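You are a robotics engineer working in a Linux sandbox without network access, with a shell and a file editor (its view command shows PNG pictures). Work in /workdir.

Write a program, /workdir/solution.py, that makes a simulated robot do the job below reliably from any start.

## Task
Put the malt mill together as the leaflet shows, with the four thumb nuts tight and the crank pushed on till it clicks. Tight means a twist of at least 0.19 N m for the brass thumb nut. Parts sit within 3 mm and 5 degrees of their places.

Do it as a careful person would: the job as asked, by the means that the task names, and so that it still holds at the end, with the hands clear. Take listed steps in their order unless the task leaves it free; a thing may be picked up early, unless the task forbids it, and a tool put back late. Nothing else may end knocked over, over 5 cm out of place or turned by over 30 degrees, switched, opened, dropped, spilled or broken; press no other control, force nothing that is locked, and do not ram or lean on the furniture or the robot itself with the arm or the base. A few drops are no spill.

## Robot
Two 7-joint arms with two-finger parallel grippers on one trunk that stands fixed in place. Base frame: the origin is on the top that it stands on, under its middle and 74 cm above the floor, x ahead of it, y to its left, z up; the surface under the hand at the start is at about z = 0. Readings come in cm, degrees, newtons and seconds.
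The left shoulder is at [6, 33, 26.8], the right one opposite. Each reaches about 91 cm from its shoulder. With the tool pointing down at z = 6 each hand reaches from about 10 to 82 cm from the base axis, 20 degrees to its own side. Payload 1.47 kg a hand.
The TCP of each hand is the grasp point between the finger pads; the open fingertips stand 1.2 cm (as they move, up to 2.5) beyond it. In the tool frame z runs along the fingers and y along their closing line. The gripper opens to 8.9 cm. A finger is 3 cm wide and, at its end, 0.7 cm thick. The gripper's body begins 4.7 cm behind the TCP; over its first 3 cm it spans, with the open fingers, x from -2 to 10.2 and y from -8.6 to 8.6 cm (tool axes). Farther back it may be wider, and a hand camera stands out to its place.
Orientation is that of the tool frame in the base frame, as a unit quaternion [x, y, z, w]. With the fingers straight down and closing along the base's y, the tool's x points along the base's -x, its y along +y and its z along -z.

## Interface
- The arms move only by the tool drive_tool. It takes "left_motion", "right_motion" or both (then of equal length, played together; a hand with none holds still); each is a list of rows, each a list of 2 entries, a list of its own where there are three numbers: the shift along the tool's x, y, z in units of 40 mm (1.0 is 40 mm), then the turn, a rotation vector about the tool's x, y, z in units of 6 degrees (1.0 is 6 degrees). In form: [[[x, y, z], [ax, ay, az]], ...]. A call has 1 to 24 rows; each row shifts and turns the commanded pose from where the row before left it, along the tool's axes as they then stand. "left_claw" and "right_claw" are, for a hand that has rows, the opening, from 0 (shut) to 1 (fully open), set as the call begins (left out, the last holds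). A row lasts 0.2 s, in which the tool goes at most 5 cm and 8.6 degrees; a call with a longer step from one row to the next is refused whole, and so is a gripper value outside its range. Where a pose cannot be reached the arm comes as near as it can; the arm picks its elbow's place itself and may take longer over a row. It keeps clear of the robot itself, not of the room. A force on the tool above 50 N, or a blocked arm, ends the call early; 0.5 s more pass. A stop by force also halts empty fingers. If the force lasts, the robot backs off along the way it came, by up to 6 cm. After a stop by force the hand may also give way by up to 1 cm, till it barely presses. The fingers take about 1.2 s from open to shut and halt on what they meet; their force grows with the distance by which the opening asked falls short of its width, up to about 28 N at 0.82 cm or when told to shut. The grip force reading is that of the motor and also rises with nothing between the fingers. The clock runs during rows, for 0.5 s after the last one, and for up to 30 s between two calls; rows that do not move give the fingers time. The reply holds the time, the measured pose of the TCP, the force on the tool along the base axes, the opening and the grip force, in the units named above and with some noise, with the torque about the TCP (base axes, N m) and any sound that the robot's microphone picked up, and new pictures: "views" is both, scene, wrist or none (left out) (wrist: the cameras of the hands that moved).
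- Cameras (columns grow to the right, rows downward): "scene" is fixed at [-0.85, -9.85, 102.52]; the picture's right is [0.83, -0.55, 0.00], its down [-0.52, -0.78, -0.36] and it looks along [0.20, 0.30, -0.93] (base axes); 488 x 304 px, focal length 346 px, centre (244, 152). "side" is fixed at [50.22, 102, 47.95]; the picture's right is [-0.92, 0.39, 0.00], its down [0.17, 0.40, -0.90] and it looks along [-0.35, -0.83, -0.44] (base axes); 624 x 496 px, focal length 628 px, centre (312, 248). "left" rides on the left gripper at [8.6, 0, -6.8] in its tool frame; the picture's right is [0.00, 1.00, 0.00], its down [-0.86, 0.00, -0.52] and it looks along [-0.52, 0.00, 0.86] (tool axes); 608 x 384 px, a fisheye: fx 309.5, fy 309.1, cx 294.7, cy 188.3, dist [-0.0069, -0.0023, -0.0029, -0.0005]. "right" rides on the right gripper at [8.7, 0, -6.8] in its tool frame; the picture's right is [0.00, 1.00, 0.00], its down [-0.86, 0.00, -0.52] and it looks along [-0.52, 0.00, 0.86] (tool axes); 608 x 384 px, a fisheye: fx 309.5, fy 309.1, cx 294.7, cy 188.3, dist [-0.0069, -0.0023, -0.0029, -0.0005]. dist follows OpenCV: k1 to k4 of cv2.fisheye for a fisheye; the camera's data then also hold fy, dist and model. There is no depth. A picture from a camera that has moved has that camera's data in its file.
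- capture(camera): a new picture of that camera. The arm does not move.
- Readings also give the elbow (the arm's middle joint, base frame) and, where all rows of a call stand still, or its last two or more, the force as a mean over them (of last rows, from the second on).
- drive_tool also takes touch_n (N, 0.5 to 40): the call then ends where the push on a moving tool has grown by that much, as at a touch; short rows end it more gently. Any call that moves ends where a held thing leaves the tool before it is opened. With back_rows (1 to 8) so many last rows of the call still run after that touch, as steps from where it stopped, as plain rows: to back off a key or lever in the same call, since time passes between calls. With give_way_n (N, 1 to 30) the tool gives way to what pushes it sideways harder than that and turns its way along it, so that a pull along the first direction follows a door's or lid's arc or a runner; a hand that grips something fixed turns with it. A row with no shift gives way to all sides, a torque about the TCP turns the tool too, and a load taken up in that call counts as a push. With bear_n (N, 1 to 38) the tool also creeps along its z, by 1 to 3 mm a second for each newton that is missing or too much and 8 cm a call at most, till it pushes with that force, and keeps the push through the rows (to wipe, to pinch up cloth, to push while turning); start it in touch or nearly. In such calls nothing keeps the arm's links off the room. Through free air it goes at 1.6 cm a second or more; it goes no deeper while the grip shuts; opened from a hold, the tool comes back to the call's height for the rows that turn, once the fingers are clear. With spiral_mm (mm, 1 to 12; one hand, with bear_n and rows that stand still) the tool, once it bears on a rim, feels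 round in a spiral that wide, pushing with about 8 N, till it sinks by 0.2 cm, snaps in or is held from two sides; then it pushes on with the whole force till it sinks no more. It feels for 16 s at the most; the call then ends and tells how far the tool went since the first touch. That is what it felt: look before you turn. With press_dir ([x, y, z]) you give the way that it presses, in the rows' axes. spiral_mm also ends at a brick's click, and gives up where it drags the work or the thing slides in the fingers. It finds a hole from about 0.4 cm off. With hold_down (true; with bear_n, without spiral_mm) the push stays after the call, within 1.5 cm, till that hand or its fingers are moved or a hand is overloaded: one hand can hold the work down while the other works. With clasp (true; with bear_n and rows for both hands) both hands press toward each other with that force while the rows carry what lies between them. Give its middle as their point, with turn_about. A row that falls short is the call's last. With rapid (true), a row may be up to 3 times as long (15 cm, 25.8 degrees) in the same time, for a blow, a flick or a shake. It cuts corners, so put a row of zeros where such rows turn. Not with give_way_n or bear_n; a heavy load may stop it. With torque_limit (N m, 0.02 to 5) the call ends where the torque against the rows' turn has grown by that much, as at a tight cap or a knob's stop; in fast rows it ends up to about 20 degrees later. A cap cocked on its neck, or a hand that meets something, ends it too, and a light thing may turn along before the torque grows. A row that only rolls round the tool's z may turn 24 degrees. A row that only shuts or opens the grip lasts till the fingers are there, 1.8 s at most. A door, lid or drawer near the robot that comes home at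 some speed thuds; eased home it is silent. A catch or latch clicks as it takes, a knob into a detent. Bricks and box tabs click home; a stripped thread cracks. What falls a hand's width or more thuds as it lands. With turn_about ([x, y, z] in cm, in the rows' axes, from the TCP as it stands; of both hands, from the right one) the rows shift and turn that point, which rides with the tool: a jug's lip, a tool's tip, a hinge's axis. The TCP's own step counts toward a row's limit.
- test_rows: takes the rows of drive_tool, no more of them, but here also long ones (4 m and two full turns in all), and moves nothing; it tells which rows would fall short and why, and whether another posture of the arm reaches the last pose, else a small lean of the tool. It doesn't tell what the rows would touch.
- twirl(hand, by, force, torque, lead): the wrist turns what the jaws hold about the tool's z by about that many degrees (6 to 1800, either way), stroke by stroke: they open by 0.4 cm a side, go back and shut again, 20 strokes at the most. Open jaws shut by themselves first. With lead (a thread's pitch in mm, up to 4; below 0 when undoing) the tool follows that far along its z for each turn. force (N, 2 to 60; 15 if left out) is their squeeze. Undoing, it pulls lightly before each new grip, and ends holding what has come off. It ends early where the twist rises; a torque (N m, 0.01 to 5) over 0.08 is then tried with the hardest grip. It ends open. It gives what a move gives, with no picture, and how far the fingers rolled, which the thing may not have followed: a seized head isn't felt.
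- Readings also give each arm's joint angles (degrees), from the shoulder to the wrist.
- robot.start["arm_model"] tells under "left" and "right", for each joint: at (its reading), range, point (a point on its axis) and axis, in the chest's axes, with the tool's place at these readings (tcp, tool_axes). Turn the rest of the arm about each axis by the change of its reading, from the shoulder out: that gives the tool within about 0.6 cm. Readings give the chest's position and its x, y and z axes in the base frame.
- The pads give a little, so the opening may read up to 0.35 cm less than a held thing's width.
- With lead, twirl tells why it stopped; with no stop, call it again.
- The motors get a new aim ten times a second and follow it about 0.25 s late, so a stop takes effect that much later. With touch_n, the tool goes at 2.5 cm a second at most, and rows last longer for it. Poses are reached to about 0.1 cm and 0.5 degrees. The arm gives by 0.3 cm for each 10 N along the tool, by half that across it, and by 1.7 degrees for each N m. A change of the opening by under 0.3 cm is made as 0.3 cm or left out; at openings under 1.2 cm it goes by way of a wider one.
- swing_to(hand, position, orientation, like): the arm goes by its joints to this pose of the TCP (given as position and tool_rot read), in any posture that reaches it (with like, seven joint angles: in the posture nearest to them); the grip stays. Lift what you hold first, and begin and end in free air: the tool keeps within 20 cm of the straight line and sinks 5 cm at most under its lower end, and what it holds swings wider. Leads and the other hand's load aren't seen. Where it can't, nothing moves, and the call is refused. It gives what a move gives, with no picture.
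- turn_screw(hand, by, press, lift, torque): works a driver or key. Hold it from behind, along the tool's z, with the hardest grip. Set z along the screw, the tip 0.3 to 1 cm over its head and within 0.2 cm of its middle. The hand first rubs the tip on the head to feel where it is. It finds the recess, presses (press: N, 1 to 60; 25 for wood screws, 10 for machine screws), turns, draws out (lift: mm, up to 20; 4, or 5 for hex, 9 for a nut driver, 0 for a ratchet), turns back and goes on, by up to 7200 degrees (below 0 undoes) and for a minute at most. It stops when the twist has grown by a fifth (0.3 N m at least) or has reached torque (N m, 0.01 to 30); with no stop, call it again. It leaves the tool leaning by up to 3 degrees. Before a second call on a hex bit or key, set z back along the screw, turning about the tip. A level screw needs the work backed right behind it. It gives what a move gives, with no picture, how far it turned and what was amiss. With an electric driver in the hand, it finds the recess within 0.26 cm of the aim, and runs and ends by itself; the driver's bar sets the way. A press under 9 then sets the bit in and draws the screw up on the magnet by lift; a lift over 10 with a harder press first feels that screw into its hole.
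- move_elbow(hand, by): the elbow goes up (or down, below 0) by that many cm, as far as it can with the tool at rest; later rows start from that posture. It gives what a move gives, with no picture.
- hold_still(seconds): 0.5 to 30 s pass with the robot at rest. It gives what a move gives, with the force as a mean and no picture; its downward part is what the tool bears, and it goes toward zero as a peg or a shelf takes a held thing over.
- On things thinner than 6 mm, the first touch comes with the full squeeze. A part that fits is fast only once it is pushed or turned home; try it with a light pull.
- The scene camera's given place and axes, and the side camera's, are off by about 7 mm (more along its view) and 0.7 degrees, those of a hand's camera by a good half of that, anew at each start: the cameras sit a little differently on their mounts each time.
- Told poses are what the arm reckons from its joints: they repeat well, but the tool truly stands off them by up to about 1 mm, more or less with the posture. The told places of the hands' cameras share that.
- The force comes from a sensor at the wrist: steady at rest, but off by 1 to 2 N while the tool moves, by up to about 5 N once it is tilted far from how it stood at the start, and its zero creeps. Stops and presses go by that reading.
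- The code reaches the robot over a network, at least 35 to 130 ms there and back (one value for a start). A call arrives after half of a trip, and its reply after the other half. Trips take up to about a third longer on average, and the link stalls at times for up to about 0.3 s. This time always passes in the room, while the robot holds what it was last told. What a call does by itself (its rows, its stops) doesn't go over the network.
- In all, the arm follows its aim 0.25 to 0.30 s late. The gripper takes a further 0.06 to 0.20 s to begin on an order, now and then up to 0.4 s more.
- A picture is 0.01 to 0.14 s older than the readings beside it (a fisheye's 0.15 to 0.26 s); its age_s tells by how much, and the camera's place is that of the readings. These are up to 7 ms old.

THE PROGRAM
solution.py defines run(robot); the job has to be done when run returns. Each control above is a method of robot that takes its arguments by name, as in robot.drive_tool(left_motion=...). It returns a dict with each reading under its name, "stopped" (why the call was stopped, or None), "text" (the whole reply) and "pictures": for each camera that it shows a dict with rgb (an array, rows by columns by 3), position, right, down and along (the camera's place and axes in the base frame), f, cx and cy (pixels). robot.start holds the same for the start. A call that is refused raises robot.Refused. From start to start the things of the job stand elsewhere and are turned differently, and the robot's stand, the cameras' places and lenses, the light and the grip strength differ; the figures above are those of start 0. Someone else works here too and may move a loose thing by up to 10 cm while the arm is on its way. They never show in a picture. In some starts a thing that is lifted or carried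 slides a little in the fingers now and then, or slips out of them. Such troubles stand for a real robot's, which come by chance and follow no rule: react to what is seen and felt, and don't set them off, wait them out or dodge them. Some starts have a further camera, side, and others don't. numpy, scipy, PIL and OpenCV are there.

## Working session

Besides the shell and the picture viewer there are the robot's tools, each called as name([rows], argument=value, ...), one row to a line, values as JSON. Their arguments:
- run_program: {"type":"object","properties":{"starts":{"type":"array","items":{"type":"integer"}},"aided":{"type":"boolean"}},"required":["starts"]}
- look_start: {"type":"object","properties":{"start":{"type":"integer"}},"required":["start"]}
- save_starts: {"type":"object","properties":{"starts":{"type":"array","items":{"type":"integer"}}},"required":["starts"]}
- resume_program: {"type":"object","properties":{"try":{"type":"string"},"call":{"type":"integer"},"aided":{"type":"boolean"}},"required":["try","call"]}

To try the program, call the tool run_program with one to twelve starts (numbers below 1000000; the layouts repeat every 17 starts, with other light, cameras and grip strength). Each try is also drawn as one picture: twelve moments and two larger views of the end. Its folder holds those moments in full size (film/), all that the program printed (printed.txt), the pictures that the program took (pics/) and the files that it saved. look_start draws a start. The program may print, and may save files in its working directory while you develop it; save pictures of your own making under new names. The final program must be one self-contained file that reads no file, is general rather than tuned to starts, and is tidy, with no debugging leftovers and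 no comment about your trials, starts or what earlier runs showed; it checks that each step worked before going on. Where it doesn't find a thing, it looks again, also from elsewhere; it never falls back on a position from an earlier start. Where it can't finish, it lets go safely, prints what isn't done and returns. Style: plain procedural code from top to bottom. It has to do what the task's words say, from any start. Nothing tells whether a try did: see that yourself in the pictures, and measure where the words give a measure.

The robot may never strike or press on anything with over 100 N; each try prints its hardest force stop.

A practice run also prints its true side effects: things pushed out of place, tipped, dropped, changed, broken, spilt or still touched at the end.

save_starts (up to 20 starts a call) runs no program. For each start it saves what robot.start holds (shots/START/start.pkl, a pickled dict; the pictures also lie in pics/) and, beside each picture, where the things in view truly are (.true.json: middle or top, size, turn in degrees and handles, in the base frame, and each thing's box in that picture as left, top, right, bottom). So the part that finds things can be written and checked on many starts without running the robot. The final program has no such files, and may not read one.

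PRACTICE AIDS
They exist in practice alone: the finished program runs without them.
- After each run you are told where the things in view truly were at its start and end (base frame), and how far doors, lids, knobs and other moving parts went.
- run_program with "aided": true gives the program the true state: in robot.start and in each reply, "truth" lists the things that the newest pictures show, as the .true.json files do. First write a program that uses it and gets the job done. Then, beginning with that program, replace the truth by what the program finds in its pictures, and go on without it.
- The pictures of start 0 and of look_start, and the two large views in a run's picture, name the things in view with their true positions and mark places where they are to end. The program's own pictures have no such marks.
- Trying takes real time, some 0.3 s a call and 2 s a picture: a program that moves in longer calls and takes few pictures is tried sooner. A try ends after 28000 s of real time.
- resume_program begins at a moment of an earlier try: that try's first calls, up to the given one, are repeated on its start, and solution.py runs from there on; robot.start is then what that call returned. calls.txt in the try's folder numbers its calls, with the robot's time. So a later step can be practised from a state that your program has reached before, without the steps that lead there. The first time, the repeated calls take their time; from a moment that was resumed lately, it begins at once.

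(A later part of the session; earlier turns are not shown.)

```bash
cd /workdir; cat src/e_sight.py src/f_find.py
```

```text
# ---------------------------------------------------------------- fitting the parts to pictures

MOUNT = shift(8.65, 0, -6.8) @ turn(1, -31.1) @ turn(2, 90)
BINS = 8


def new_view(picture, hand, T, gap):
    """A wrist picture with the tool pose and finger gap at which it was taken."""
    image = cv2.GaussianBlur(np.sqrt(picture['rgb'].astype(np.float32) + 8), (0, 0), 0.6)
    slope = norm(image[:, 2:] - image[:, :-2]) / 2
    return {'picture': picture, 'image': image, 'grain': float(np.percentile(slope, 30)) + 0.005, 'hand': hand, 'tool': T, 'gap': gap}


def look(job, hand):
    reply = drive(job, hand, [np.zeros(6)], views='wrist')
    return new_view(reply['pictures'][hand], hand, tool(job, hand), gap_of(job, hand))


def camera_of(job, view):
    return view['tool'] @ job['mount'][view['hand']]


def project(job, view, points):
    """Pixel positions of points in the base frame."""
    lens, seen = view['picture'], carry(inv(camera_of(job, view)), points)
    radius = np.hypot(seen[..., 0], seen[..., 1]) + 1e-9
    angle = np.arctan2(radius, seen[..., 2])
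    bent = np.where(angle < 1.25, angle * np.polyval([*lens['dist'][::-1], 1], angle ** 2), 9) / radius
    return np.stack([lens['cx'] + lens['f'] * bent * seen[..., 0], lens['cy'] + lens['fy'] * bent * seen[..., 1]], -1)


def in_picture(view, pixels, margin=4):
    rows, columns = view['image'].shape[:2]
    return (abs(pixels - (columns / 2, rows / 2)) < (columns / 2 - margin, rows / 2 - margin)).all(-1)


def sample(image, pixels):
    return cv2.remap(image, pixels.astype(np.float32), None, cv2.INTER_LINEAR, borderMode=cv2.BORDER_REPLICATE)


def finger_solids(gap):
    g, tip = gap / 2, fingertip(gap)
    finger = [(both(1.55), (g, g + 0.85), (tip - 1.2, tip + 0.1)), (both(1.6), (g, g + 1.4), (tip - 4.2, tip - 0.9)),
              (both(1.9), (g - 0.6, g + 4.8), (-10, tip - 3.9))]
    return np.array([box(xs, sorted(s * np.array(ys)), zs) for xs, ys, zs in finger for s in SIDES])


def place_in(view, part):
    """Where a part is when a picture is taken."""
    if part.get('on'):
        return place_in(view, part['on']) @ part['seat']
    return view['tool'] @ part['in hand'] if part.get('hand') == view['hand'] else part['pose']


def screens(job, view):
    """All that can stand between a camera and what it looks at."""
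    columns = [rod((6, y, 0), (6, y, 32), 4.9) for y in (-33, 33)]
    return np.concatenate([moved(view['tool'], finger_solids(view['gap'])), columns, ROOM[3:]]
                          + [moved(place_in(view, part), SHAPES[part['kind']]['solids']) for part in job['parts']
                             if part.get('hand') in (None, view['hand']) and not part.get('lost')])


def outline(job, view, part, solids):
    """The visible edge points of a part and of what is mounted on it, their pixels and their normals in the picture."""
    members = [part] + [other for other in job['parts'] if other.get('on') is part]
    edges = np.concatenate([moved_edges(place_in(view, member), SHAPES[member['kind']]['edges']) for member in members])
    eye = camera_of(job, view)[:3, 3]
    across = np.cross(edges[:, 3:6], unit(edges[:, :3] - eye))
    points = edges[:, :3] + edges[:, 6:] * unit(across)
    pixels = project(job, view, points)
    keep = in_picture(view, pixels) & (norm(across) > 0.3)
    keep[keep] = ~hidden(solids, eye, points[keep])
    tangent = unit(project(job, view, points[keep] + 0.01 * edges[keep, 3:6]) - pixels[keep])
    return points[keep], pixels[keep], tangent[:, ::-1] * (1, -1)


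def edges_near(view, pixels, normals, reach):
    """Along each normal, the offsets of the picture's edges and how clear each is (0 to 1)."""
    steps = np.arange(-reach - 2, reach + 3.0)
    line_of = pixels[:, None] + steps[:, None] * normals[:, None]
    tangent = (normals[:, ::-1] * (-1, 1))[:, None]
    before, middle, after = [sample(view['image'], line_of + k * tangent) for k in (-1.3, 0, 1.3)]
    profile = (before + middle + after) / 3
    slope = norm(profile[:, 2:] - profile[:, :-2]) / 2
    aslant = norm(after - before)[:, 2:-2] / 2.6
    left, peak, right = slope[:, :-2], slope[:, 1:-1], slope[:, 2:]
    strongest = cv2.dilate(slope, np.ones((1, 7), np.uint8))[:, 1:-1]
    real = (peak > left) & (peak >= right) & (peak > 0.35 * strongest) & (peak > 1.3 * aslant)
    offsets = steps[2:-2] + np.where(real, 0.5 * (right - left) / np.maximum(2 * peak - left - right, 1e-6), 0)
    return offsets, real * peak ** 2 / (peak ** 2 + (3 * view['grain']) ** 2)


def lever(T, points, pull):
    """How far points move along the given pulls for each component of a twist of the pose T."""
    local = pull @ T[:3, :3]
    return np.c_[local, np.radians(np.cross(carry(inv(T), points), local))]


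def pivot_of(part):
    """The frame in which a part's pose is unsure: its own, or the finger pads' while it is held."""
    return inv(part['in hand']) @ shift(z=1.7) if part.get('hand') else np.eye(4)


def refine(job, views, loose, mount_spread=None, blurs=(3.0, 1.8, 1.1, 0.8)):
    """Fit poses to the pictures. loose lists (part, spread), the spread being how unsure each component of its twist is."""
    unknowns = [(part, 'in hand' if part.get('hand') else 'pose', pivot_of(part), spread) for part, spread in loose]
    if mount_spread is not None:
        unknowns += [(job['mount'], hand, np.eye(4), mount_spread) for hand in HANDS]
    priors = [holder[key] for holder, key, _, _ in unknowns]
    stiffness = np.concatenate([unknown[3] for unknown in unknowns]).astype(float) ** -2
    strain = np.zeros(len(stiffness))
    for blur in blurs:
        found = []
        for view in views:
            solids = screens(job, view)
            for k, (part, _) in enumerate(loose):
                points, pixels, normals = outline(job, view, part, solids)
                if len(points) < 8:
                    continue
                pull = ((project(job, view, points[:, None] + 0.01 * np.eye(3)) - pixels[:, None]) * normals[:, None]).sum(-1) / 0.01
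                J = np.zeros((len(points), len(unknowns), 6))
                J[:, k] = lever(place_in(view, part) @ unknowns[k][2], points, pull)
                if mount_spread is not None:
                    J[:, len(loose) + HANDS.index(view['hand'])] = -lever(camera_of(job, view), points, pull)
                found.append((J.reshape(len(points), -1), *edges_near(view, pixels, normals, int(2.5 * blur) + 2)))
        if not found:
            return
        J, offsets, clear = [np.concatenate(column) for column in zip(*found)]
        step = np.zeros(len(strain))
        for _ in range(5):
            likely = clear * np.exp(-0.5 * ((offsets - (J @ step)[:, None]) / blur) ** 2)
            total = likely.sum(1) + 1e-9
            weighted = J.T * total / (total + 0.3) / (1.5 * blur) ** 2
            step = np.linalg.solve(weighted @ J + np.diag(stiffness), weighted @ ((likely * offsets).sum(1) / total) - stiffness * strain)
        strain += step
        for (holder, key, pivot, _), prior, change in zip(unknowns, priors, strain.reshape(-1, 6)):
            holder[key] = prior @ pivot @ twist(change) @ inv(pivot)


def match(job, view, part, blur=1.0):
    """How well a part's visible edges agree with a picture (0 to 1), and how many were tried."""
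    _, pixels, normals = outline(job, view, part, screens(job, view))
    if len(pixels) < 8:
        return 0.0, 0
    offsets, clear = edges_near(view, pixels, normals, int(3 * blur) + 1)
    return (clear * np.exp(-0.5 * (offsets / blur) ** 2)).max(1).mean(), len(pixels)


# ---------------------------------------------------------------- finding the parts
# Pictures are mapped onto a level grid at the height of a part's top. There the part is a flat
# pattern of edges and colours, which is tried at every place and yaw.

CELL = 0.25
ROLLERS = ('idler', 'drive')
TABLE = np.array([[-12.0, -34.0], [66.0, 72.0]])


def spots(xs, ys, colour):
    return [(x, y, colour) for x in xs for y in ys]


def pattern(height, period, edges, colours, least):
    """The top height, the yaw after which the pattern repeats, its edges and coloured spots, and the least match that counts."""
    return {'height': height, 'period': period, 'edges': np.concatenate(edges), 'colours': colours, 'least': least}


def flat(*corners):
    return np.concatenate([line((*a, 0), (*b, 0), step=0.7) for a, b in zip(corners, corners[1:])])


BEAM_OUTLINE = [rectangle(both(0.8), both(6.2), 0, 0.7)] + [ring((0, s * STUD_Y, 0), 2, 0.36, 4) for s in SIDES]
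BEAM_SPOTS = ((-0.3, 0.3), (-5.7, -3.9, -2.7, 0, 2.7, 3.9, 5.7))
PATTERNS = {
    'leaflet': pattern(0, 360, [flat((0, -21), (0, 21))] + [flat((0, 21 * s), (1.5, 21 * s)) for s in SIDES],
                       spots([1], range(-20, 21, 2), 'paper') + spots([-1], range(-20, 21, 2), 'mat')
                       + spots([0.3, 0.6, 0.9], (-23, -22, 22, 23), 'mat'), 0.2),
    'frame': pattern(PLATE_TOP, 180, [rectangle(both(0.8, s * PLATE_X), both(6.2), 0, 0.7) for s in SIDES],
                     spots((-6, 6), range(-4, 5), 'grey') + spots((-3, 0, 3), (-2, 0, 2), 'wood'), 0.4),
    'cradle': pattern(2.3, 180, [rectangle(both(0.5, s * 5.9), both(6), 0, 0.7) for s in SIDES],
                      spots((-5.9, 5.9), (-5, -2, -1, 0, 1, 2, 5), 'wood') + spots((-3, 0, 3), [0], 'wood') + spots((-8, 8), (-1, 1), 'mat'), 0.35),
    'drive': pattern(2.2, 360, [rectangle(both(5), both(1.5), 0, 0.7), rectangle((-8.8, -5), both(0.4), 0, 0.7),
                                rectangle((5, SHAFT_END), both(0.4), 0, 0.5)],
                     spots((-8, -3, 3, 9.3, 9.6, 9.9, 10.2, 10.5, 10.8), [0], 'grey'), 0.35),
    'idler': pattern(2.2, 180, [rectangle(both(5), both(1.5), 0, 0.7)] + [rectangle(both(1.9, 6.9 * s), both(0.4), 0, 0.7) for s in SIDES],
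                     spots((-8, -3, 0, 3, 8), [0], 'grey') + spots((-10.2, 10.2), [0], 'mat'), 0.35),
    'hopper': pattern(10, 180, [rectangle(both(8.4), both(6.3), 0, 0.7)], spots((-6, -3, 0, 3, 6), (-4.5, 4.5), 'grey'), 0.4),
    'crank': pattern(1.3, 360, [rectangle((0, 2.4), both(1.2), 0, 0.5), flat((1.6, 1.2), (1.6, 8.4)), flat((2.3, 1.2), (2.3, 6.2)),
                                rectangle((2.3, 9.2), both(1.2, CRANK_THROW), 0, 0.7)],
                     spots((3, 4.4, 5.8, 7.2, 8.6), (6.9, 7.9), 'red') + spots((0.6, 1.8), (-0.5, 0.5), 'dark') + spots([2], (2, 3.5, 5), 'dark'), 0.35),
    'block': pattern(2.2, 180, BEAM_OUTLINE, spots(*BEAM_SPOTS, 'brass'), 0.45),
    'bar': pattern(1.6, 180, BEAM_OUTLINE, spots(*BEAM_SPOTS, 'dark'), 0.35),
    'nut': pattern(1.7, 1, [ring((0, 0, 0), 2, 1.27, 20), ring((0, 0, 0), 2, 0.31, 4)],
                   spots((-0.6, 0.6), (-0.6, 0.6), 'brass') + spots((-0.85, 0.85), [0], 'brass') + spots((-2, 2), (-2, 2), 'mat'), 0.4),
}


def ramp(value, low, high):
    return np.clip((value - low) / (high - low), 0, 1)


def grid(area, height, cell):
    xs, ys = [np.arange(low + cell / 2, high, cell) for low, high in area.T]
    return np.stack([*np.meshgrid(xs, ys, indexing='ij'), np.full((len(xs), len(ys)), height)], -1)


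def tints(image):
    """Logarithmic warmth, redness and brightness of the square roots of RGB values."""
    red, green, blue = np.moveaxis(2 * np.log(image), -1, 0)
    return np.stack([red - blue, red - green, green], -1)


def mat_tints(job, view):
    """The tints of the mat: the commonest bluish colour on the table."""
    pixels = project(job, view, grid(np.array([[0, -34], [50, 58]]), 0, 1.0))
    seen = tints(sample(view['image'], pixels)[in_picture(view, pixels)])
    seen = seen[seen[:, 2] > np.percentile(seen[:, 2], 20)]
    return np.median(seen[seen[:, 0] <= np.percentile(seen[:, 0], 45)], 0)


def colours_of(job, view, image):
    warm, red, bright = np.moveaxis(tints(image) - mat_tints(job, view), -1, 0)
    plain = 1 - ramp(red, 0.65, 0.9)
    return {'mat': (1 - ramp(warm, 0.1, 0.22)) * ramp(bright, -1.1, -0.7), 'red': ramp(red, 0.6, 0.9),
            'brass': np.maximum(ramp(warm, 0.6, 0.95), ramp(warm, 0.2, 0.35) * ramp(bright, 0.45, 0.7)) * plain,
            'wood': ramp(warm, 0.45, 0.65) * plain, 'dark': ramp(-bright, 0.25, 0.6) * (1 - ramp(warm, 0.55, 0.75)),
            'grey': ramp(warm, 0.08, 0.18) * (1 - ramp(warm, 0.45, 0.6)), 'paper': ramp(warm, 0.15, 0.28) * ramp(bright, 0, 0.2)}


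def edge_maps(image, grain):
    """For each of BINS directions of the normal, measured from the first axis, how clear an edge each pixel is."""
    down, across = np.gradient(image, axis=(0, 1))
    dd, da, aa = (down * down).sum(-1), (down * across).sum(-1), (across * across).sum(-1)
    angles = np.arange(BINS) * np.pi / BINS
    slopes = [np.sqrt(np.maximum(dd * c * c + 2 * da * c * s + aa * s * s, 0)) for c, s in zip(np.cos(angles), np.sin(angles))]
    return [(np.maximum(slopes[k] - slopes[k - BINS // 2], 0) / (slopes[k] + 4 * grain)).astype(np.float32) for k in range(BINS)]


def level_maps(job, views, area, height):
    """Edge and colour maps of a level, averaged over the pictures in which each cell is in sight."""
    points, sums, count = grid(area, height, CELL), {}, 0
    coarse = points[2::4, 2::4]
    for view in views:
        pixels = project(job, view, points)
        eye = camera_of(job, view)[:3, 3]
        clear = ~hidden(screens(job, view), eye, coarse.reshape(-1, 3) - (0, 0, 0.2)).reshape(coarse.shape[:2])
        weight = in_picture(view, pixels) * cv2.resize(clear.astype(np.float32), points.shape[1::-1])
        weight = (weight * ((eye[2] - height) / norm(points - eye)) ** 3).astype(np.float32)
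        image = sample(view['image'], pixels)
        for name, layer in [*enumerate(edge_maps(image, view['grain'])), *colours_of(job, view, image).items()]:
            sums[name] = sums.get(name, 0) + weight * layer
        count = count + weight
    return {name: (layer / (count + 0.05)).astype(np.float32) for name, layer in sums.items()}


def candidates(job, views, kind, area, count):
    """The poses on the mat at which a kind of part fits the pictures best."""
    plan = PATTERNS[kind]
    pad = int(norm(plan['edges'][:, :2]).max() / CELL) + 12
    maps = level_maps(job, views, area + np.array([[-1], [1]]) * pad * CELL, plan['height'])
    rows, columns = np.array(maps[0].shape) - 2 * pad

    def mean_of(points, names):
        cells = np.round(points / CELL).astype(int) + pad
        return sum(maps[name][r:r + rows, c:c + columns] for (r, c), name in zip(cells, names)) / len(names)

    yaws = np.arange(-12, 12.1, 1) if kind == 'leaflet' else np.arange(0, plan['period'], 3)
    best, best_yaw = np.zeros((rows, columns)), np.zeros((rows, columns))
    for yaw in yaws:
        R = rot(2, yaw)[:2, :2]
        normals = np.degrees(np.arctan2(plan['edges'][:, 4], plan['edges'][:, 3])) + yaw + 90
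        edges = mean_of(plan['edges'][:, :2] @ R.T, np.round(normals * BINS / 180).astype(int) % BINS)
        colours = mean_of(np.array([spot[:2] for spot in plan['colours']]) @ R.T, [spot[2] for spot in plan['colours']])
        score = edges * (colours + 0.1)
        best_yaw[score > best] = yaw
        best = np.maximum(best, score)
    found = []
    for _ in range(count):
        r, c = np.unravel_index(best.argmax(), best.shape)
        found.append((best[r, c], shift(*(area[0] + (np.array([r, c]) + 0.5) * CELL), plan['height'] if kind in ROLLERS else SHAPES[kind]['rest']) @ turn(2, best_yaw[r, c])))
        best[max(r - 7, 0):r + 8, max(c - 7, 0):c + 8] = 0
    return found


LYING = (0.5, 0.5, 0.04, 0.15, 0.15, 3)


def belief(job, views, part):
    """How well a part matches the pictures that show it, the near ones counting most."""
    scores, counts = np.array([match(job, view, part) for view in views]).T
    weights = counts / np.array([norm(camera_of(job, view)[:3, 3] - place_in(view, part)[:3, 3]) for view in views]) ** 2
    return scores @ weights / (weights.sum() + 1e-9)


def overlaps(job, part):
    """Whether a part would lie inside something else."""
    inner = SHAPES[part['kind']]['balls'][:, :3]
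    if not len(inner):
        return False
    others = [solids_of(other) for other in job['parts'] if other is not part and not other.get('lost') and not other.get('hand')]
    return distance_to(np.concatenate([ROOM[3:]] + others), carry(part['pose'], inner)).min() < 0


def find(job, views, kind, area=TABLE):
    """Look for the lost parts of a kind in these pictures."""
    missing = [part for part in job['parts'] if part['kind'] == kind and part.get('lost')]
    rated, trial = [], missing[0]
    last_seen = trial['pose']
    found = candidates(job, views, kind, area, 3 + 4 * len(missing))
    for score, T in found:
        trial['pose'] = T
        if score < max(0.2, 0.5 * found[0][0]) or overlaps(job, trial):
            continue
        trial['lost'] = False
        refine(job, views, [(trial, (0.5, 0.5, 0.5, 1, 1, 3) if kind in ROLLERS else LYING)], blurs=(2.5, 1.5, 1.0))
        rated.append((score, belief(job, views, trial), trial['pose']))
        trial['lost'] = True
    trial['pose'] = last_seen
    for score, fit, T in sorted(rated, key=lambda rating: -rating[0] * rating[1]):
        if missing and fit > PATTERNS[kind]['least'] and not overlaps(job, {'kind': kind, 'pose': T}):
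            missing.pop(0).update(pose=T, lost=False, rating=(score, fit))
    return not missing


def label_redness(job, views, frame, side):
    """How red one long face of the wooden base is in the pictures that show it, or None."""
    points = carry(frame['pose'], [(x, 7.55 * side, z) for x in np.linspace(-2.8, 2.8, 15) for z in (0.5, 0.8, 1.1, 1.4)])
    shares = []
    for view in views:
        eye, pixels = camera_of(job, view)[:3, 3], project(job, view, points)
        seen = in_picture(view, pixels) & ~hidden(screens(job, view), eye, points)
        if seen.mean() > 0.5 and side * unit(eye - points[0]) @ frame['pose'][:3, 1] > 0.15:
            shares.append((tints(sample(view['image'], pixels[None, seen]))[..., 1] - mat_tints(job, view)[1]).mean())
    return max(shares, default=None)


def mat_end(job, views):
    """The y at which the mat ends and the neighbouring work place begins."""
    area = np.array([[0.0, 52], [56, 72]])
    share = np.percentile(level_maps(job, views, area, 0)['mat'], 75, axis=0)
    return area[0, 1] + CELL * (share > 0.5).sum()


def look_at(job, hand, target, distance, yaws=range(0, 360, 45), tilts=(20, 5)):
    """A picture of a point from above, with the wrist turned to one of the yaws."""
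    aim = shift(*-carry(MOUNT, (0, -0.15 * distance, distance)))
    go_to_any(job, hand, [(shift(*target) @ turn(2, yaw) @ turn(1, tilt) @ DOWN @ aim, 0.3 * abs(tilt - tilts[0]))
                          for yaw in yaws for tilt in tilts])
    return look(job, hand)


SURVEY = {'right': [((30, -10, 0), (180, 135, 225)), ((12, 8, 0), (90, 45, 135)), ((42, 8, 0), (0, -45, 45))],
          'left': [((32, 30, 0), (180, 225, 135)), ((38, 48, 0), (270, 315, 0)), ((14, 50, 0), (270, 225, 315))]}
UNSEEN = np.array([box((-5, 99), (-28, 199), (0, 16)), hull([(x, y, z) for x, z in ((42, 0), (55, 28), (70, 28), (70, 0)) for y in (-15, 56)])])
```

```bash
cd /workdir; cat src/g_handle.py; cat dev/dbg.py dev/x4.py dev/x7.py
```

```text
# ---------------------------------------------------------------- taking and carrying

WIDTH = {'frame': 1.6, 'block': 1.6, 'bar': 1.6, 'idler': 3.0, 'drive': 3.0, 'nut': 2.6, 'hopper': 0.2, 'crank': 2.4}
OPENING, HOVER = 1.1, 7.0
HELD = {'block': (0.3, 0.04, 0.2, 0.4, 3, 0.4), 'hopper': (0.3, 0.06, 0.2, 3, 3, 0.6), 'crank': (0.3, 0.05, 0.2, 3, 3, 0.6)}
HALF_TURNS = [turn(2, 0), turn(2, 180)]
ALL_TURNS = [turn(2, yaw) for yaw in range(0, 360, 30)]


def grip(kind, point, yaw, pitch=0):
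    """The tool pose, in a part's frame, that has the middle of the fingertips at this point."""
    return shift(*point) @ turn(2, yaw) @ DOWN @ turn(1, pitch) @ shift(z=-fingertip(WIDTH[kind]))


def lookalikes(kind):
    """The turns after which a lying part looks the same, each with a penalty."""
    if kind in ROLLERS:
        return [(S @ turn(0, lean), abs(lean) / 2) for S in HALF_TURNS[:1 + (kind == 'idler')] for lean in (0, -14, 14)]
    return [(S, 0) for S in {'nut': ALL_TURNS, 'crank': HALF_TURNS[:1], 'frame': HALF_TURNS[:1]}.get(kind, HALF_TURNS)]


def grips_of(kind, upright=False):
    """The (grip, penalty) choices for a part. Small parts in tight places are taken aslant or off the middle."""
    slants = [(pitch, 0.45 + 1.4 * abs(np.sin(np.radians(pitch)))) for pitch in (0, -15, 15, -30, 30, -45, 45)]
    if kind == 'nut':
        return [(grip(kind, (0, 0, min(z, 1.0)), 0, pitch), abs(pitch) / 4) for pitch, z in slants[:1 if upright else 5]]
    if kind in ('block', 'bar'):
        return [(grip(kind, (0, y, z), 90, pitch), abs(pitch) / 3 + 3 * abs(y))
                for pitch, z in slants[:7 if kind == 'block' else 5] for y in (0, -2.5, 2.5, -4.5, 4.5)[:3 if upright else 5]]
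    if kind == 'crank':
        return [(grip(kind, (6.5, CRANK_THROW, -0.55), yaw, pitch), 0) for yaw, pitch in ((180, -15), (0, 25))]
    points, yaws = {'frame': ([(PLATE_X * side, 0, PLATE_TOP - 3.6) for side in SIDES], (90, 270)),
                    'idler': ([(0, 0, -0.9)], [0]), 'drive': ([(0, 0, -0.7)], (0, 180)),
                    'hopper': ([(0, 6.3, 8.55)], (0, 180))}[kind]
    return [(grip(kind, point, yaw), 0) for point in points for yaw in yaws]


def plan_move(job, part, grips, ways, limit=60, direct=False):
    """The best hand, grip and way to take a part and bring it to a place, or None.

    A way lists the part's poses from free air to its place. The arm swings to its beginning, or glides there if direct."""
    kind, solids = part['kind'], obstacles(job, [part])
    fingers, best, arrivals = gripper_balls(WIDTH[kind] + OPENING), {'cost': limit}, {}
    choices = [(penalty + extra, k, hold, part['pose'] @ S) for k, (hold, penalty) in enumerate(grips) for S, extra in lookalikes(kind)]
    for penalty, k, hold, lying in sorted(choices, key=lambda choice: choice[0]):
        approach = [lying @ hold @ shift(z=-back) for back in np.linspace(HOVER, 0, 5)]
        room = tool_room(solids, approach, fingers)
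        penalty += 10 * max(1 - room, 0)
        for hand in HANDS if room > 0.2 and penalty < best['cost'] else ():
            parked = PARK[OTHER[hand]]
            posture, cost = best_posture(job, hand, [approach[0], approach[-1]], fingers, parked)
            for n, way in enumerate(ways(lying) if penalty + cost < best['cost'] else ()):
                poses = [T @ hold for T in way]
                if direct:
                    posture, cost = best_posture(job, hand, [approach[0], approach[-1]] + poses, fingers, parked)
                    goal, effort = None, 0 if tool_room(solids, poses, fingers) > 0.2 else np.inf
                else:
                    key = (hand, np.round(poses[-1], 2).tobytes())
                    if key not in arrivals:
                        free = tool_room(solids, poses[:1], fingers) > 0.5 and tool_room(solids, poses, fingers) > 0.05
                        arrivals[key] = best_posture(job, hand, poses, fingers, parked) if free else (None, np.inf)
                    goal, effort = arrivals[key]
                if penalty + cost + effort < best['cost']:
                    best = {'cost': penalty + cost + effort, 'hand': hand, 'grip': hold, 'lying': lying, 'from': posture, 'way': way, 'to': goal}
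    return best if 'hand' in best else None


def take(job, part, plan):
    """Look at a part from above, grip it and make sure that it is between the fingers."""
    hand, kind = plan['hand'], part['kind']
    park(job, OTHER[hand])
    set_gap(job, hand, WIDTH[kind] + OPENING)
    travel(job, hand, plan['from'])
    views, part['pose'] = [], plan['lying']
    for back in (HOVER, 2.5):
        glide(job, hand, part['pose'] @ plan['grip'] @ shift(z=-back))
        views.append(look(job, hand))
        before = part['pose']
        refine(job, views, [(part, LYING)])
        print('  take', kind, hand, untwist(inv(before) @ part['pose']), '%.2f %d' % match(job, views[-1], part))
    if not glide(job, hand, part['pose'] @ plan['grip'], step=0.5, touch_n=6):
        raise Stuck(f'the fingers met something at the {kind}')
    gap = set_gap(job, hand, 0)
    if abs(gap - WIDTH[kind]) > 0.4:
        raise Stuck(f'the {kind} is not between the fingers')
    part.update({'hand': hand, 'in hand': inv(plan['grip'])})


def let_go(job, hand, part, seat=None):
    part.update(pose=tool(job, hand) @ part['in hand'], hand=None)
    if seat is not None:
        part.update(on=job['frame'], seat=seat)
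    set_gap(job, hand, WIDTH[part['kind']] + OPENING)


def line_up(job, hand, part, seat):
    """Bring a held part to a pose in the mill's frame, by pictures that show both."""
    views = []
    for _ in range(2):
        views.append(look(job, hand))
        a, b = job['frame']['pose'], part['in hand']
        refine(job, views[-1:], [(job['frame'], LYING), (part, HELD.get(part['kind'], HELD['block']))])
        print('  line', untwist(inv(a) @ job['frame']['pose']), untwist(part['in hand'] @ inv(b)), '%.2f %d' % match(job, views[-1], job['frame']), '%.2f %d' % match(job, views[-1], part))
        glide(job, hand, job['frame']['pose'] @ seat @ inv(part['in hand']), step=0.5)


# ---------------------------------------------------------------- making room

TALL = ('frame', 'hopper', 'leaflet')
FIXTURES = ('cradle', 'leaflet')


def footprint(kind):
    """Points on the outline of a part, seen from above."""
    edges = SHAPES[kind]['edges']
    corners = np.concatenate([edges[:, :2] + edges[:, 6:] * d for d in ((1, 0), (0, 1))])
    corners = corners[ConvexHull(corners).vertices]
    return np.concatenate([np.linspace(a, b, int(norm(b - a)) + 2) for a, b in zip(corners, np.roll(corners, 1, 0))]) @ np.eye(2, 3)


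def spacing(kind, poses, other_kind, other_pose):
    """The gap, seen from above, between a part at each of the poses and another part."""
    sides = ConvexHull(footprint(other_kind)[:, :2]).equations
    relative = inv(other_pose) @ poses
    points = np.concatenate([footprint(kind) * share for share in (1, 0.7, 0.4, 0.1)])
    seen = np.einsum('nij,pj->npi', relative[:, :2, :3], points) + relative[:, None, :2, 3]
    return (seen @ sides[:, :2].T + sides[:, 2]).max(-1).min(-1)


def places(xs, ys, yaws, z=0.0):
    return np.array([shift(x, y, z) @ turn(2, yaw) for x in xs for y in ys for yaw in yaws])


def lying_parts(job, but):
    return [part for part in job['parts'] if part is not but and not (part.get('hand') or part.get('on') or part.get('lost'))]


def free_places(job, part):
    """Poses on the mat, nearest first, where a part is easy to take and out of the way of everything else."""
    kind, here = part['kind'], part['pose']
    poses = places(np.arange(16, 47, 1.5), np.arange(-34, job['mat end'] - 3, 1.5), yaw_of(here) + np.array([0, -45, 45, 90]), SHAPES[kind]['rest'])
    centres = poses[:, :2, 3]
    good = norm(centres - SHOULDER['left'][:2]) > 23
    good &= norm(centres - SHOULDER['right'][:2]) > 27
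    good &= (poses[:, 1, :3] @ footprint(kind).T).max(1) + centres[:, 1] < job['mat end'] + (2 if kind == 'hopper' else -3)
    others = [(other['kind'], other['pose']) for other in lying_parts(job, part)] + [('frame', job['work place'])]
    others += [('hopper', job['work place'] @ shift(15, -SEAT_Y))] * (kind == 'hopper')
    for other_kind, T in others:
        good[good] = spacing(kind, poses[good], other_kind, T) > (6 if kind in TALL or other_kind in TALL else 3.5)
    effort = norm(centres - here[:2, 3]) + 0.03 * abs(wrap(np.degrees(np.arctan2(poses[:, 1, 0], poses[:, 0, 0])) - yaw_of(here)))
    chosen = []
    for T in poses[good][np.argsort(effort[good])]:
        if len(chosen) < 6 and all(sum(apart(T, U)) > 6 for U in chosen):
            chosen.append(T)
    return chosen


def low_way(job, part, lying, goal):
    """The lowest level way on which a part can be carried to a place, turning on its second half."""
    solids, balls = obstacles(job, [part]), SHAPES[part['kind']]['balls']
    change = untwist(goal @ inv(part['pose']))[5]
    for rise in (1.2, 3, 5):
        way = [pose(lying[:3, 3] + (goal - part['pose'])[:3, 3] * min(2 * share, 1) + (0, 0, rise), rot(2, change * max(1.5 * share - 0.5, 0)) @ lying[:3, :3])
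               for share in np.linspace(0, 1, 13)]
        if tool_room(solids, way, balls) > 0.6:
            return [way + [shift(z=-rise) @ way[-1]]]
    return []


def plan_relocation(job, part, goals, limit=60):
    """A plan to set a part down at one of the goals, carried low if it can be."""
    grips = grips_of(part['kind'])
    for goal in goals:
        plan = plan_move(job, part, grips, lambda lying: low_way(job, part, lying, goal), limit, direct=True)
        if not plan and part['kind'] != 'frame':
            plan = plan_move(job, part, grips, lambda lying: [[shift(z=z) @ goal @ inv(part['pose']) @ lying for z in (6, 0)]], limit)
        if plan:
            return plan
    return None


def relocate(job, part, plan):
    hand = plan['hand']
    take(job, part, plan)
    if plan['to'] is not None:
        glide(job, hand, shift(z=6) @ tool(job, hand))
        travel(job, hand, plan['to'])
    for T in plan['way'][:-1]:
        glide(job, hand, T @ plan['grip'])
    glide(job, hand, plan['way'][-1] @ plan['grip'], step=0.3)
    say(job, hand, 'set down')
    let_go(job, hand, part)
    glide(job, hand, tool(job, hand) @ shift(z=-HOVER))
    view = look(job, hand)
    part['pose'] = before = plan['way'][-1]
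    refine(job, [view], [(part, LYING)])
    print('  moved', part['kind'], hand, untwist(inv(before) @ part['pose']), '%.2f %d' % match(job, view, part))


def choose_work_place(job):
    """Where the mill is easy to build: in reach of both arms, crank side free, with the fewest parts in the way."""
    frame = job['frame']
    poses = np.concatenate([places(np.arange(25, 34), np.arange(9, 23), range(-66, -33, 8)), [frame['pose']]])
    yaws = np.degrees(np.arctan2(poses[:, 1, 0], poses[:, 0, 0]))
    off = np.c_[poses[:, :2, 3] - (28.5, 15), (yaws + 52) / 3]
    cost = norm(off) + np.where(abs(off).max(1) < 7, 0, 999)
    cost[-1] -= 10
    for part in lying_parts(job, frame):
        gap = spacing('frame', poses, part['kind'], part['pose'])
        if part['kind'] in FIXTURES + ROLLERS:
            cost += 30 * np.maximum((7 if part['kind'] == 'leaflet' else 3) - gap, 0)
        else:
            cost += 15 * (gap < 1.2) + 2 * np.clip(3.5 - gap, 0, 2.3)
    return poses[cost.argmin()]


def clear_away(job, part, depth=2):
    """Move a part to a free place or, if it cannot be taken, first one of its neighbours."""
    plan = plan_relocation(job, part, free_places(job, part))
    if plan:
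        return relocate(job, part, plan)
    movable = [other for other in lying_parts(job, part) if other['kind'] not in FIXTURES + ROLLERS + ('frame',)]
    gaps = [spacing(part['kind'], part['pose'][None], other['kind'], other['pose'])[0] - 3.5 * (other['kind'] in TALL) for other in movable]
    if not depth or min(gaps, default=9) > 3:
        raise Stuck(f"the {part['kind']} cannot be taken where it lies")
    clear_away(job, movable[np.argmin(gaps)], depth - 1)


def plan_fitting(job, kind, ways):
    """A part of this kind and a plan to bring it along one of the ways; what hinders that is moved first."""
    for _ in range(4):
        loose = [part for part in lying_parts(job, None) if part['kind'] == kind]
        plans = [(part, plan_move(job, part, grips_of(kind, upright=True), lambda lying: ways, 80)) for part in loose]
        if any(plan for _, plan in plans):
            return min([choice for choice in plans if choice[1]], key=lambda choice: choice[1]['cost'])
        clear_away(job, loose[0])
    raise Stuck(f'no {kind} can be brought to the mill')


def set_up_frame(job):
    frame = job['frame']
    job['work place'] = goal = choose_work_place(job)
    for _ in range(6):
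        in_the_way = [part for part in lying_parts(job, frame) if spacing('frame', goal[None], part['kind'], part['pose'])[0] < 1.2]
        if apart(frame['pose'], goal)[0] < 1.5 and apart(frame['pose'], goal)[1] < 8:
            return
        if in_the_way:
            clear_away(job, in_the_way[0])
        else:
            plan = plan_relocation(job, frame, [goal], 99)
            if not plan:
                raise Stuck('the frame cannot be moved')
            relocate(job, frame, plan)
import pickle, time, sys, traceback, copy
np.set_printoptions(precision=2, suppress=True, linewidth=160)
LOG=[]
JOB={}
_call=call
def call(job, control, **a):
    t0=time.time()
    try: r=_call(job, control, **a)
    except job['robot'].Refused as e:
        print('   REFUSED',control,str(e)[:80],'from',np.round(joints(job,a.get('hand','left'))),'to',np.round(a.get('like',0)),np.round(a.get('position',0))); raise
    JOB['job']=job
    LOG.append(dict(control=control,args=a,reply=r,now=job['now'],real=time.time()-t0,job=copy.deepcopy({k:v for k,v in job.items() if k not in ('robot','now')})))
    if r.get('stopped'): print('   #%d STOP'%len(LOG),r['stopped'][:250])
    for l in r['text'].split('\n'):
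        if l.strip() and not l.startswith(('left_','right_','t:','chest','taken','left joints','right joints','stopped')) and control!='capture': print('   #%d text:'%len(LOG),l[:400])
    return r
def dump():
    pickle.dump(LOG,open('log.pkl','wb'))
def say(job,h,tag=''):
    n=job['now']; print('#%d t%.0f %s'%(len(LOG),n['t'],tag),np.array(n[h+'_position']),'F',n[h+'_contact_force'],'T',n[h+'_ft_torque'],'gap',n[h+'_finger_gap'],n[h+'_grip_force'])
def known_job(robot):
    job=pickle.load(open('/workdir/dev/job007.pkl','rb'))
    for p in job['parts']:
        z=2.2 if p['kind'] in('drive','idler') else SHAPES[p['kind']]['rest']
        p['pose']=shift(*p['pose'][:2,3],z)@turn(2,yaw_of(p['pose']))
    job.update(robot=robot,now=robot.start,room=np.concatenate([ROOM,[box((10,99),(64,199),(0,10.5))]]))
    return job
def kinds(job,k): return [p for p in job['parts'] if p['kind']==k]
def hold(job,h,tag='',s=0.6):
    call(job,'hold_still',seconds=s); say(job,h,tag)
def grip_at(point,depth,yaw,gap=2,lean=0):
    return shift(*point)@turn(2,yaw)@DOWN@turn(0,lean)@shift(z=depth-fingertip(gap))
def goto(job,h,poses):
    q,c=best_posture(job,h,poses,tool_balls(job,h))
    if q is None: raise Stuck('no posture')
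    travel(job,h,q); glide(job,h,poses[0])
def saved_job(robot,s):
    job=pickle.load(open(f'/workdir/dev/job_s{s}.pkl','rb'))
    F=job['parts'][0]
    ty=[t for t in pickle.load(open('/workdir/dev/truth.pkl','rb'))[s%17] if 'frame' in t['name']][0]['yaw']
    if abs(wrap(yaw_of(F['pose'])-ty))>90: F['pose']=F['pose']@turn(2,180)
    job.update(robot=robot,now=robot.start,frame=F,room=np.concatenate([ROOM,[box((10,99),(64,199),(0,10.5))]]))
    return job
def my_start():
    import os,re
    return int(re.search(r'start(\d+)',os.getcwd()).group(1))
def resumed_job(robot,run,n):
    import glob
    L=pickle.load(open(glob.glob(f'/workdir/runs/{run}_*/log.pkl')[0] if '_' not in run else f'/workdir/runs/{run}/log.pkl','rb'))
    job=L[n]['job'] if n<len(L) else pickle.load(open(f'/workdir/runs/{run}/job.pkl','rb'))
    job.update(robot=robot,now=robot.start,frame=job['parts'][0])
    return job
def dump():
    pickle.dump(LOG,open('log.pkl','wb'))
    if JOB: pickle.dump({k:v for k,v in JOB['job'].items() if k not in ('robot','now')},open('job.pkl','wb'))
def rel(job,part):
    T=tool(job,part['hand'])@part['in hand']
    return (inv(job['frame']['pose'])@T)[:3,3]
MATEND=[62,62,67,62,62,62,67,67,67,57,57,62,62,62,67,56.5,62]
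_saved_job=saved_job
def saved_job(robot,s):
    job=_saved_job(robot,s); job['mat end']=MATEND[s%17]; job['room']=np.concatenate([ROOM,[box((-99,99),(job['mat end']+3,199),(0,10.5))]])
    return job

def resumed_job(robot,run,n):
    L=pickle.load(open(f'/workdir/runs/{run}/log.pkl','rb'))
    job=L[n]['job'] if n<len(L) else pickle.load(open(f'/workdir/runs/{run}/job.pkl','rb'))
    job.update(robot=robot,now=robot.start,frame=job['parts'][0]); job.setdefault('mat end',62); job.setdefault('work place',job['frame']['pose'])
    return job
AXIS_Z=10.9
def mount(job,kind,seats,rise,force=8,short=0):
    F=job['frame']
    part,plan=plan_fitting(job,kind,[[F['pose']@shift(z=z)@S for z in (rise+3,short)] for S in seats])
    h=plan['hand']; seat=shift(z=-short)@inv(F['pose'])@plan['way'][-1]; print(kind,h,'cost %.0f'%plan['cost'],'pitch %.0f'%np.degrees(np.arccos(-plan['grip'][2,2])))
    take(job,part,plan)
    glide(job,h,shift(z=6)@tool(job,h)); hold(job,h,'lifted '+kind)
    travel(job,h,plan['to'])
    glide(job,h,F['pose']@shift(z=rise)@seat@inv(part['in hand']))
    line_up(job,h,part,shift(z=rise)@seat)
    glide(job,h,F['pose']@shift(z=short-0.3)@seat@inv(part['in hand']),step=0.4,touch_n=force)
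    hold(job,h,'down %s'%rel(job,part))
    return h,part,seat
def away(job,h,part,seat,opening=None):
    let_go(job,h,part,seat); glide(job,h,tool(job,h)@shift(z=-9)); v=look(job,h); print('  after %.2f %d'%match(job,v,part))
def run(robot):
    job=saved_job(robot,my_start())
    try:
        set_up_frame(job)
        for x in (-6,6):
            away(job,*mount(job,'block',[shift(x,0,PLATE_TOP)@turn(2,a) for a in (0,180)],6.6))
        away(job,*mount(job,'idler',[shift(0,SEAT_Y,AXIS_Z)@turn(2,a) for a in (0,180)],5))
        away(job,*mount(job,'drive',[shift(0,-SEAT_Y,AXIS_Z)@turn(0,52)],5))
        for x in (-6,6):
            away(job,*mount(job,'bar',[shift(x,0,BLOCK_TOP)@turn(2,a) for a in (0,180)],4.4,short=1.35))
        h,part,seat=mount(job,'nut',[shift(6,4.8,BAR_TOP)@S for S in ALL_TURNS],2.8,force=4)
        for k in range(3):
            r=call(job,'twirl',hand=h,by=1800,lead=1,torque=0.25); say(job,h,'twirl %s'%rel(job,part))
            if r['stopped']: break
        part.update(hand=None,on=job['frame'],seat=seat); glide(job,h,tool(job,h)@shift(z=-7)); look(job,h)
    except Stuck as e: print('STUCK',e)
    finally: dump()
AXIS_Z=11.0
def run(robot):
    job=resumed_job(robot,'015_start12',26); F=job['frame']
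    try:
        S=lambda x: shift(x,-SEAT_Y,AXIS_Z)
        part,plan=plan_fitting(job,'crank',[[F['pose']@S(x) for x in (15,9.6)]])
        h=plan['hand']; print(h,plan['cost'])
        take(job,part,plan); glide(job,h,shift(z=6)@tool(job,h)); hold(job,h,'lifted')
        v=look(job,h); b=part['in hand']; refine(job,[v],[(part,HELD['crank'])],blurs=(5,3,2,1.2,0.8)); print(untwist(shift(z=-1.7)@part['in hand']@inv(b)@shift(z=1.7)),match(job,v,part))
        travel(job,h,plan['to'])
        glide(job,h,F['pose']@S(12.2)@inv(part['in hand']))
        line_up(job,h,part,S(12.2)); hold(job,h,'before')
        glide(job,h,F['pose']@S(8.5)@inv(part['in hand']),step=0.2,touch_n=4); hold(job,h,'touch %s'%rel(job,part)); look(job,h)
    except Stuck as e: print('STUCK',e)
    finally: dump()
```

```bash
cd /workdir; ls runs/016_start12 runs/016_start12/film runs/016_start12/pics; tail -n 30 runs/016_start12/printed.txt; tail -n 8 runs/016_start12/calls.txt; cat dev/lib.py dev/fake.py dev/p5.py dev/d2.py; cat dev/mk.sh
```

```text
runs/016_start12:
calls.txt
film
film.png
job.pkl
log.pkl
pics
printed.txt
solution.py

runs/016_start12/film:
00_253s.png
01_253s.png
02_267s.png
03_267s.png
04_283s.png
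05_283s.png
06_298s.png
07_298s.png
08_315s.png
09_315s.png
10_323s.png
11_323s.png

runs/016_start12/pics:
241_left.json
241_left.png
248_right.json
248_right.png
250_right.json
250_right.png
255_right.json
255_right.png
260_right.json
260_right.png
262_right.json
262_right.png
268_right.json
268_right.png
right 18.213602801402537
  take crank right [-0.05 -0.    0.04 -0.02  0.08 -0.56] 0.58 173
  take crank right [ 0.02  0.01  0.09  0.05  0.1  -0.05] 0.62 148
#12 t307 lifted [41.46 -1.48  9.03] F [0.6, 0.1, -0.7] T [-0.06, 0.05, 0.01] gap 2.39 27.6
[ 0.07  0.03 -0.01 -0.86 -0.4   0.28] (np.float64(0.6220408474247042), 93)
  line [ 0.05 -0.01 -0.02  0.04  0.02  0.01] [ 0.01  0.04 -0.03  1.06 -0.85 -0.11] 0.71 140 0.65 93
  line [ 0.07 -0.02 -0.02  0.04 -0.08  0.13] [-0.   -0.02  0.01 -0.6   0.64  0.13] 0.74 141 0.62 94
#22 t317 before [45.84  5.06 12.8 ] F [0.5, -0.3, -0.9] T [0.03, 0.02, 0.01] gap 2.39 27.9
   #23 STOP stopped in row 18 (right hand): the force on the tool changed by as much as was asked; the commanded pose now lies on the row's line, as far along as the tool got
#24 t322 touch [ 9.26 -1.6  11.08] [43.96  7.32 12.89] F [1.5, -0.8, 0.0] T [0.01, 0.09, -0.02] gap 2.39 27.6
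221 312.9 s drive_tool
222 313.8 s drive_tool
223 314.6 s drive_tool
224 315.5 s drive_tool
225 316.7 s hold_still
226 320.9 s drive_tool
227 322.0 s hold_still
228 322.8 s drive_tool
import glob,pickle,sys,time,json
for f in sorted(glob.glob('/workdir/src/*.py')): exec(compile(open(f).read(),f,'exec'))
np.set_printoptions(precision=3,suppress=True,linewidth=170)
def views_of(run):
    V=[]
    for k,e in enumerate(pickle.load(open(run+'/log.pkl','rb'))):
        for h,p in e['reply']['pictures'].items():
            if h in HANDS:
                n=e['now']; v=new_view(p,h,pose(n[h+'_position'],Rotation.from_quat(n[h+'_tool_rot']).as_matrix()),n[h+'_finger_gap']); v['n']=k+1; v['log']=e; V.append(v)
    return V
def truth_parts(things):
    out=[]
    for t in things:
        T=shift(*t['centre'][:2])@turn(2,t['yaw']); n=t['name']
        if 'frame' in n: out.append(dict(kind='frame',pose=T))
        elif 'bearing block' in n: out.append(dict(kind='block',pose=T))
        elif 'bearing bar' in n: out.append(dict(kind='bar',pose=T))
        elif 'thumb nut' in n: out.append(dict(kind='nut',pose=T))
        elif 'hopper' in n: out.append(dict(kind='hopper',pose=T))
        elif 'cradle' in n: out.append(dict(kind='cradle',pose=T))
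        elif 'idler' in n: out.append(dict(kind='idler',pose=T@turn(2,90)@shift(z=2.2)))
        elif 'drive roller' in n: out.append(dict(kind='drive',pose=T@turn(2,90)@shift(-1.2,0,2.2)))
        elif 'crank' in n: out.append(dict(kind='crank',pose=T@shift(-3.7,4.6,1.2)@turn(2,-90)))
        elif 'leaflet' in n: out.append(dict(kind='leaflet',pose=T@turn(2,90)@shift(-9.65)))
    return out
def truth_of(s): return truth_parts(pickle.load(open('/workdir/dev/truth.pkl','rb'))[s%17])
def survey_run(s): return glob.glob(f'/workdir/runs/0[01][09]_start{s}')[0]
def overlay(job,view,parts=None,s=2,crop=None,gamma=0.7):
    im=cv2.resize(view['picture']['rgb'][...,::-1],None,fx=s,fy=s,interpolation=cv2.INTER_CUBIC); im=(255*(im/255.)**gamma).astype(np.uint8)
    S=screens(job,view); al=[]
    for part in parts or [p for p in job['parts'] if not p.get('on') and p.get('hand') in (None,view['hand'])]:
        _,px,n=outline(job,view,part,S)
        if len(px)<2: continue
        o,c=edges_near(view,px,n,3); q=(c*np.exp(-0.5*o**2)).max(1); al.append(px)
        for p,g in zip(px,q): cv2.circle(im,tuple(np.round(((p+0.5)*s-0.5)*16).astype(int)),14,(0,255,0) if g>0.4 else (0,0,255),-1,cv2.LINE_AA,4)
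    if crop and al:
        al=np.concatenate(al); a=((al.min(0)-crop)*s).clip(0).astype(int); b=((al.max(0)+crop)*s).astype(int); im=im[a[1]:b[1],a[0]:b[0]]
    return im[::-1,::-1].copy()
def sheet(ims,n,name='/workdir/v/a.png'):
    h=max(i.shape[0] for i in ims); w=max(i.shape[1] for i in ims); R=(len(ims)+n-1)//n
    M=np.zeros((R*h,n*w,3),np.uint8)
    for k,i in enumerate(ims): M[k//n*h:k//n*h+i.shape[0],k%n*w:k%n*w+i.shape[1]]=i
    cv2.imwrite(name,M)
# kinematic stand-in for the robot, for planning tests
from lib import *
class Fake:
    class Refused(Exception): pass
    def __init__(s,start):
        s.start=pickle.load(open(f'/workdir/shots/{start}/start.pkl','rb')); s.q={h:np.array(s.start[h+'_joint angles']) for h in HANDS}; s.gap={h:8.88 for h in HANDS}; s.n=0; s.verbose=True
    def state(s):
        r=dict(stopped=None,text='',pictures=s.start['pictures'],t=0)
        for h in HANDS:
            T=tool_at(h,s.q[h]); r.update({h+'_position':T[:3,3],h+'_tool_rot':Rotation.from_matrix(T[:3,:3]).as_quat(),h+'_joint angles':s.q[h],h+'_finger_gap':s.gap[h]})
        return r
    def swing_to(s,hand,position,orientation,like):
        s.q[hand]=np.array(like); s.n+=1
        if s.verbose: print('  swing',hand,np.round(position),np.round(like))
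        return s.state()
    def drive_tool(s,**a): return s.state()
from fake import *
exec(open('/workdir/dev/dbg.py').read())
call=_call
MATEND={}
def layout_job(s):
    R=Fake(s); parts=truth_of(s); F=[p for p in parts if p['kind']=='frame'][0]
    sj=s or 17
    me=mat_end(pickle.load(open(f'/workdir/dev/job_s{sj}.pkl','rb')),views_of(survey_run(sj)))
    return dict(parts=parts,frame=F,robot=R,now=R.state(),room=np.concatenate([ROOM,[box((-99,99),(me+3,199),(0,10.5))]]),**{'mat end':me})
if __name__=='__main__':
  for s in map(int,sys.argv[1:]):
    job=layout_job(s); t=time.time(); F=job['frame']
    W=job['work place']=choose_work_place(job)
    out=['me%.0f'%job['mat end'],W[:2,3],round(yaw_of(W))]
    for p in lying_parts(job,F):
        if spacing('frame',W[None],p['kind'],p['pose'])[0]<1.2:
            pl=plan_relocation(job,p,free_places(job,p)); out.append((p['kind'],pl and (pl['hand'],round(pl['cost']),pl['to'] is None,pl['way'][-1][:2,3])))
            if pl: p['pose']=pl['way'][-1]
    pl=plan_relocation(job,F,[W],99); out.append(('frame',pl and (pl['hand'],round(pl['cost']),pl['way'][0][2,3])))
    print(s,*out,'%.0fs'%(time.time()-t),flush=True)
from lib import *
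KINDS=['frame','leaflet','hopper','drive','idler','cradle','crank','block','block','bar','bar','nut','nut','nut','nut']
for s in map(int,sys.argv[1:]):
    V=views_of(survey_run(s)); TR=truth_of(s); t=time.time()
    job=dict(parts=[dict(kind=k,pose=np.eye(4),lost=True) for k in KINDS],mount={h:MOUNT for h in HANDS})
    F=job['parts'][0]
    sc,F['pose']=candidates(job,V,'frame',TABLE,1)[0]; F['lost']=False; F['rating']=(sc,0)
    refine(job,V,[(F,LYING)],(.3,.3,.3,.4,.4,.4),blurs=(5,4,3,2,1.2))
    for k in dict.fromkeys(KINDS[1:]): find(job,V,k)
    refine(job,V,[(p,LYING) for p in job['parts'] if not p['lost'] and p['kind'] not in('leaflet','cradle')],(.2,.2,.2,.3,.3,.3),blurs=(1.5,1,0.8))
    out=[]; worst=0
    for p in job['parts']:
        e=min(norm(p['pose'][:2,3]-q['pose'][:2,3]) for q in TR if q['kind']==p['kind']); 
        if p['kind']=='drive': e+=norm(p['pose'][:3,0]-[q for q in TR if q['kind']=='drive'][0]['pose'][:3,0])
        if p['lost']: out.append(p['kind']+' LOST')
        elif e>0.5: out.append('%s WRONG %.1f %s %s'%(p['kind'],e,p['pose'][:2,3].round(),np.round(p['rating'],2)))
        else: worst=max(worst,e); out.append('%s%2d/%2d'%(p['kind'][:2],*(100*np.array(p['rating']))))
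    ok=abs(wrap(yaw_of(F['pose'])-yaw_of([q for q in TR if q['kind']=='frame'][0]['pose'])))<90
    r=[label_redness(job,V,F,sd) for sd in ((-1,1) if ok else (1,-1))]
    print(s,' '.join(out),'e%.2f'%worst,[x and round(float(x),2) for x in r],mat_end(job,V),'%.0fs'%(time.time()-t),flush=True)
    pickle.dump(job,open(f'dev/job_s{s}.pkl','wb'))
#!/bin/bash
# mk.sh extra.py... -> solution.py = src/*.py + extras
cd /workdir; cat src/*.py "$@" > solution.py; python3 -c "import ast;ast.parse(open('solution.py').read())"
```

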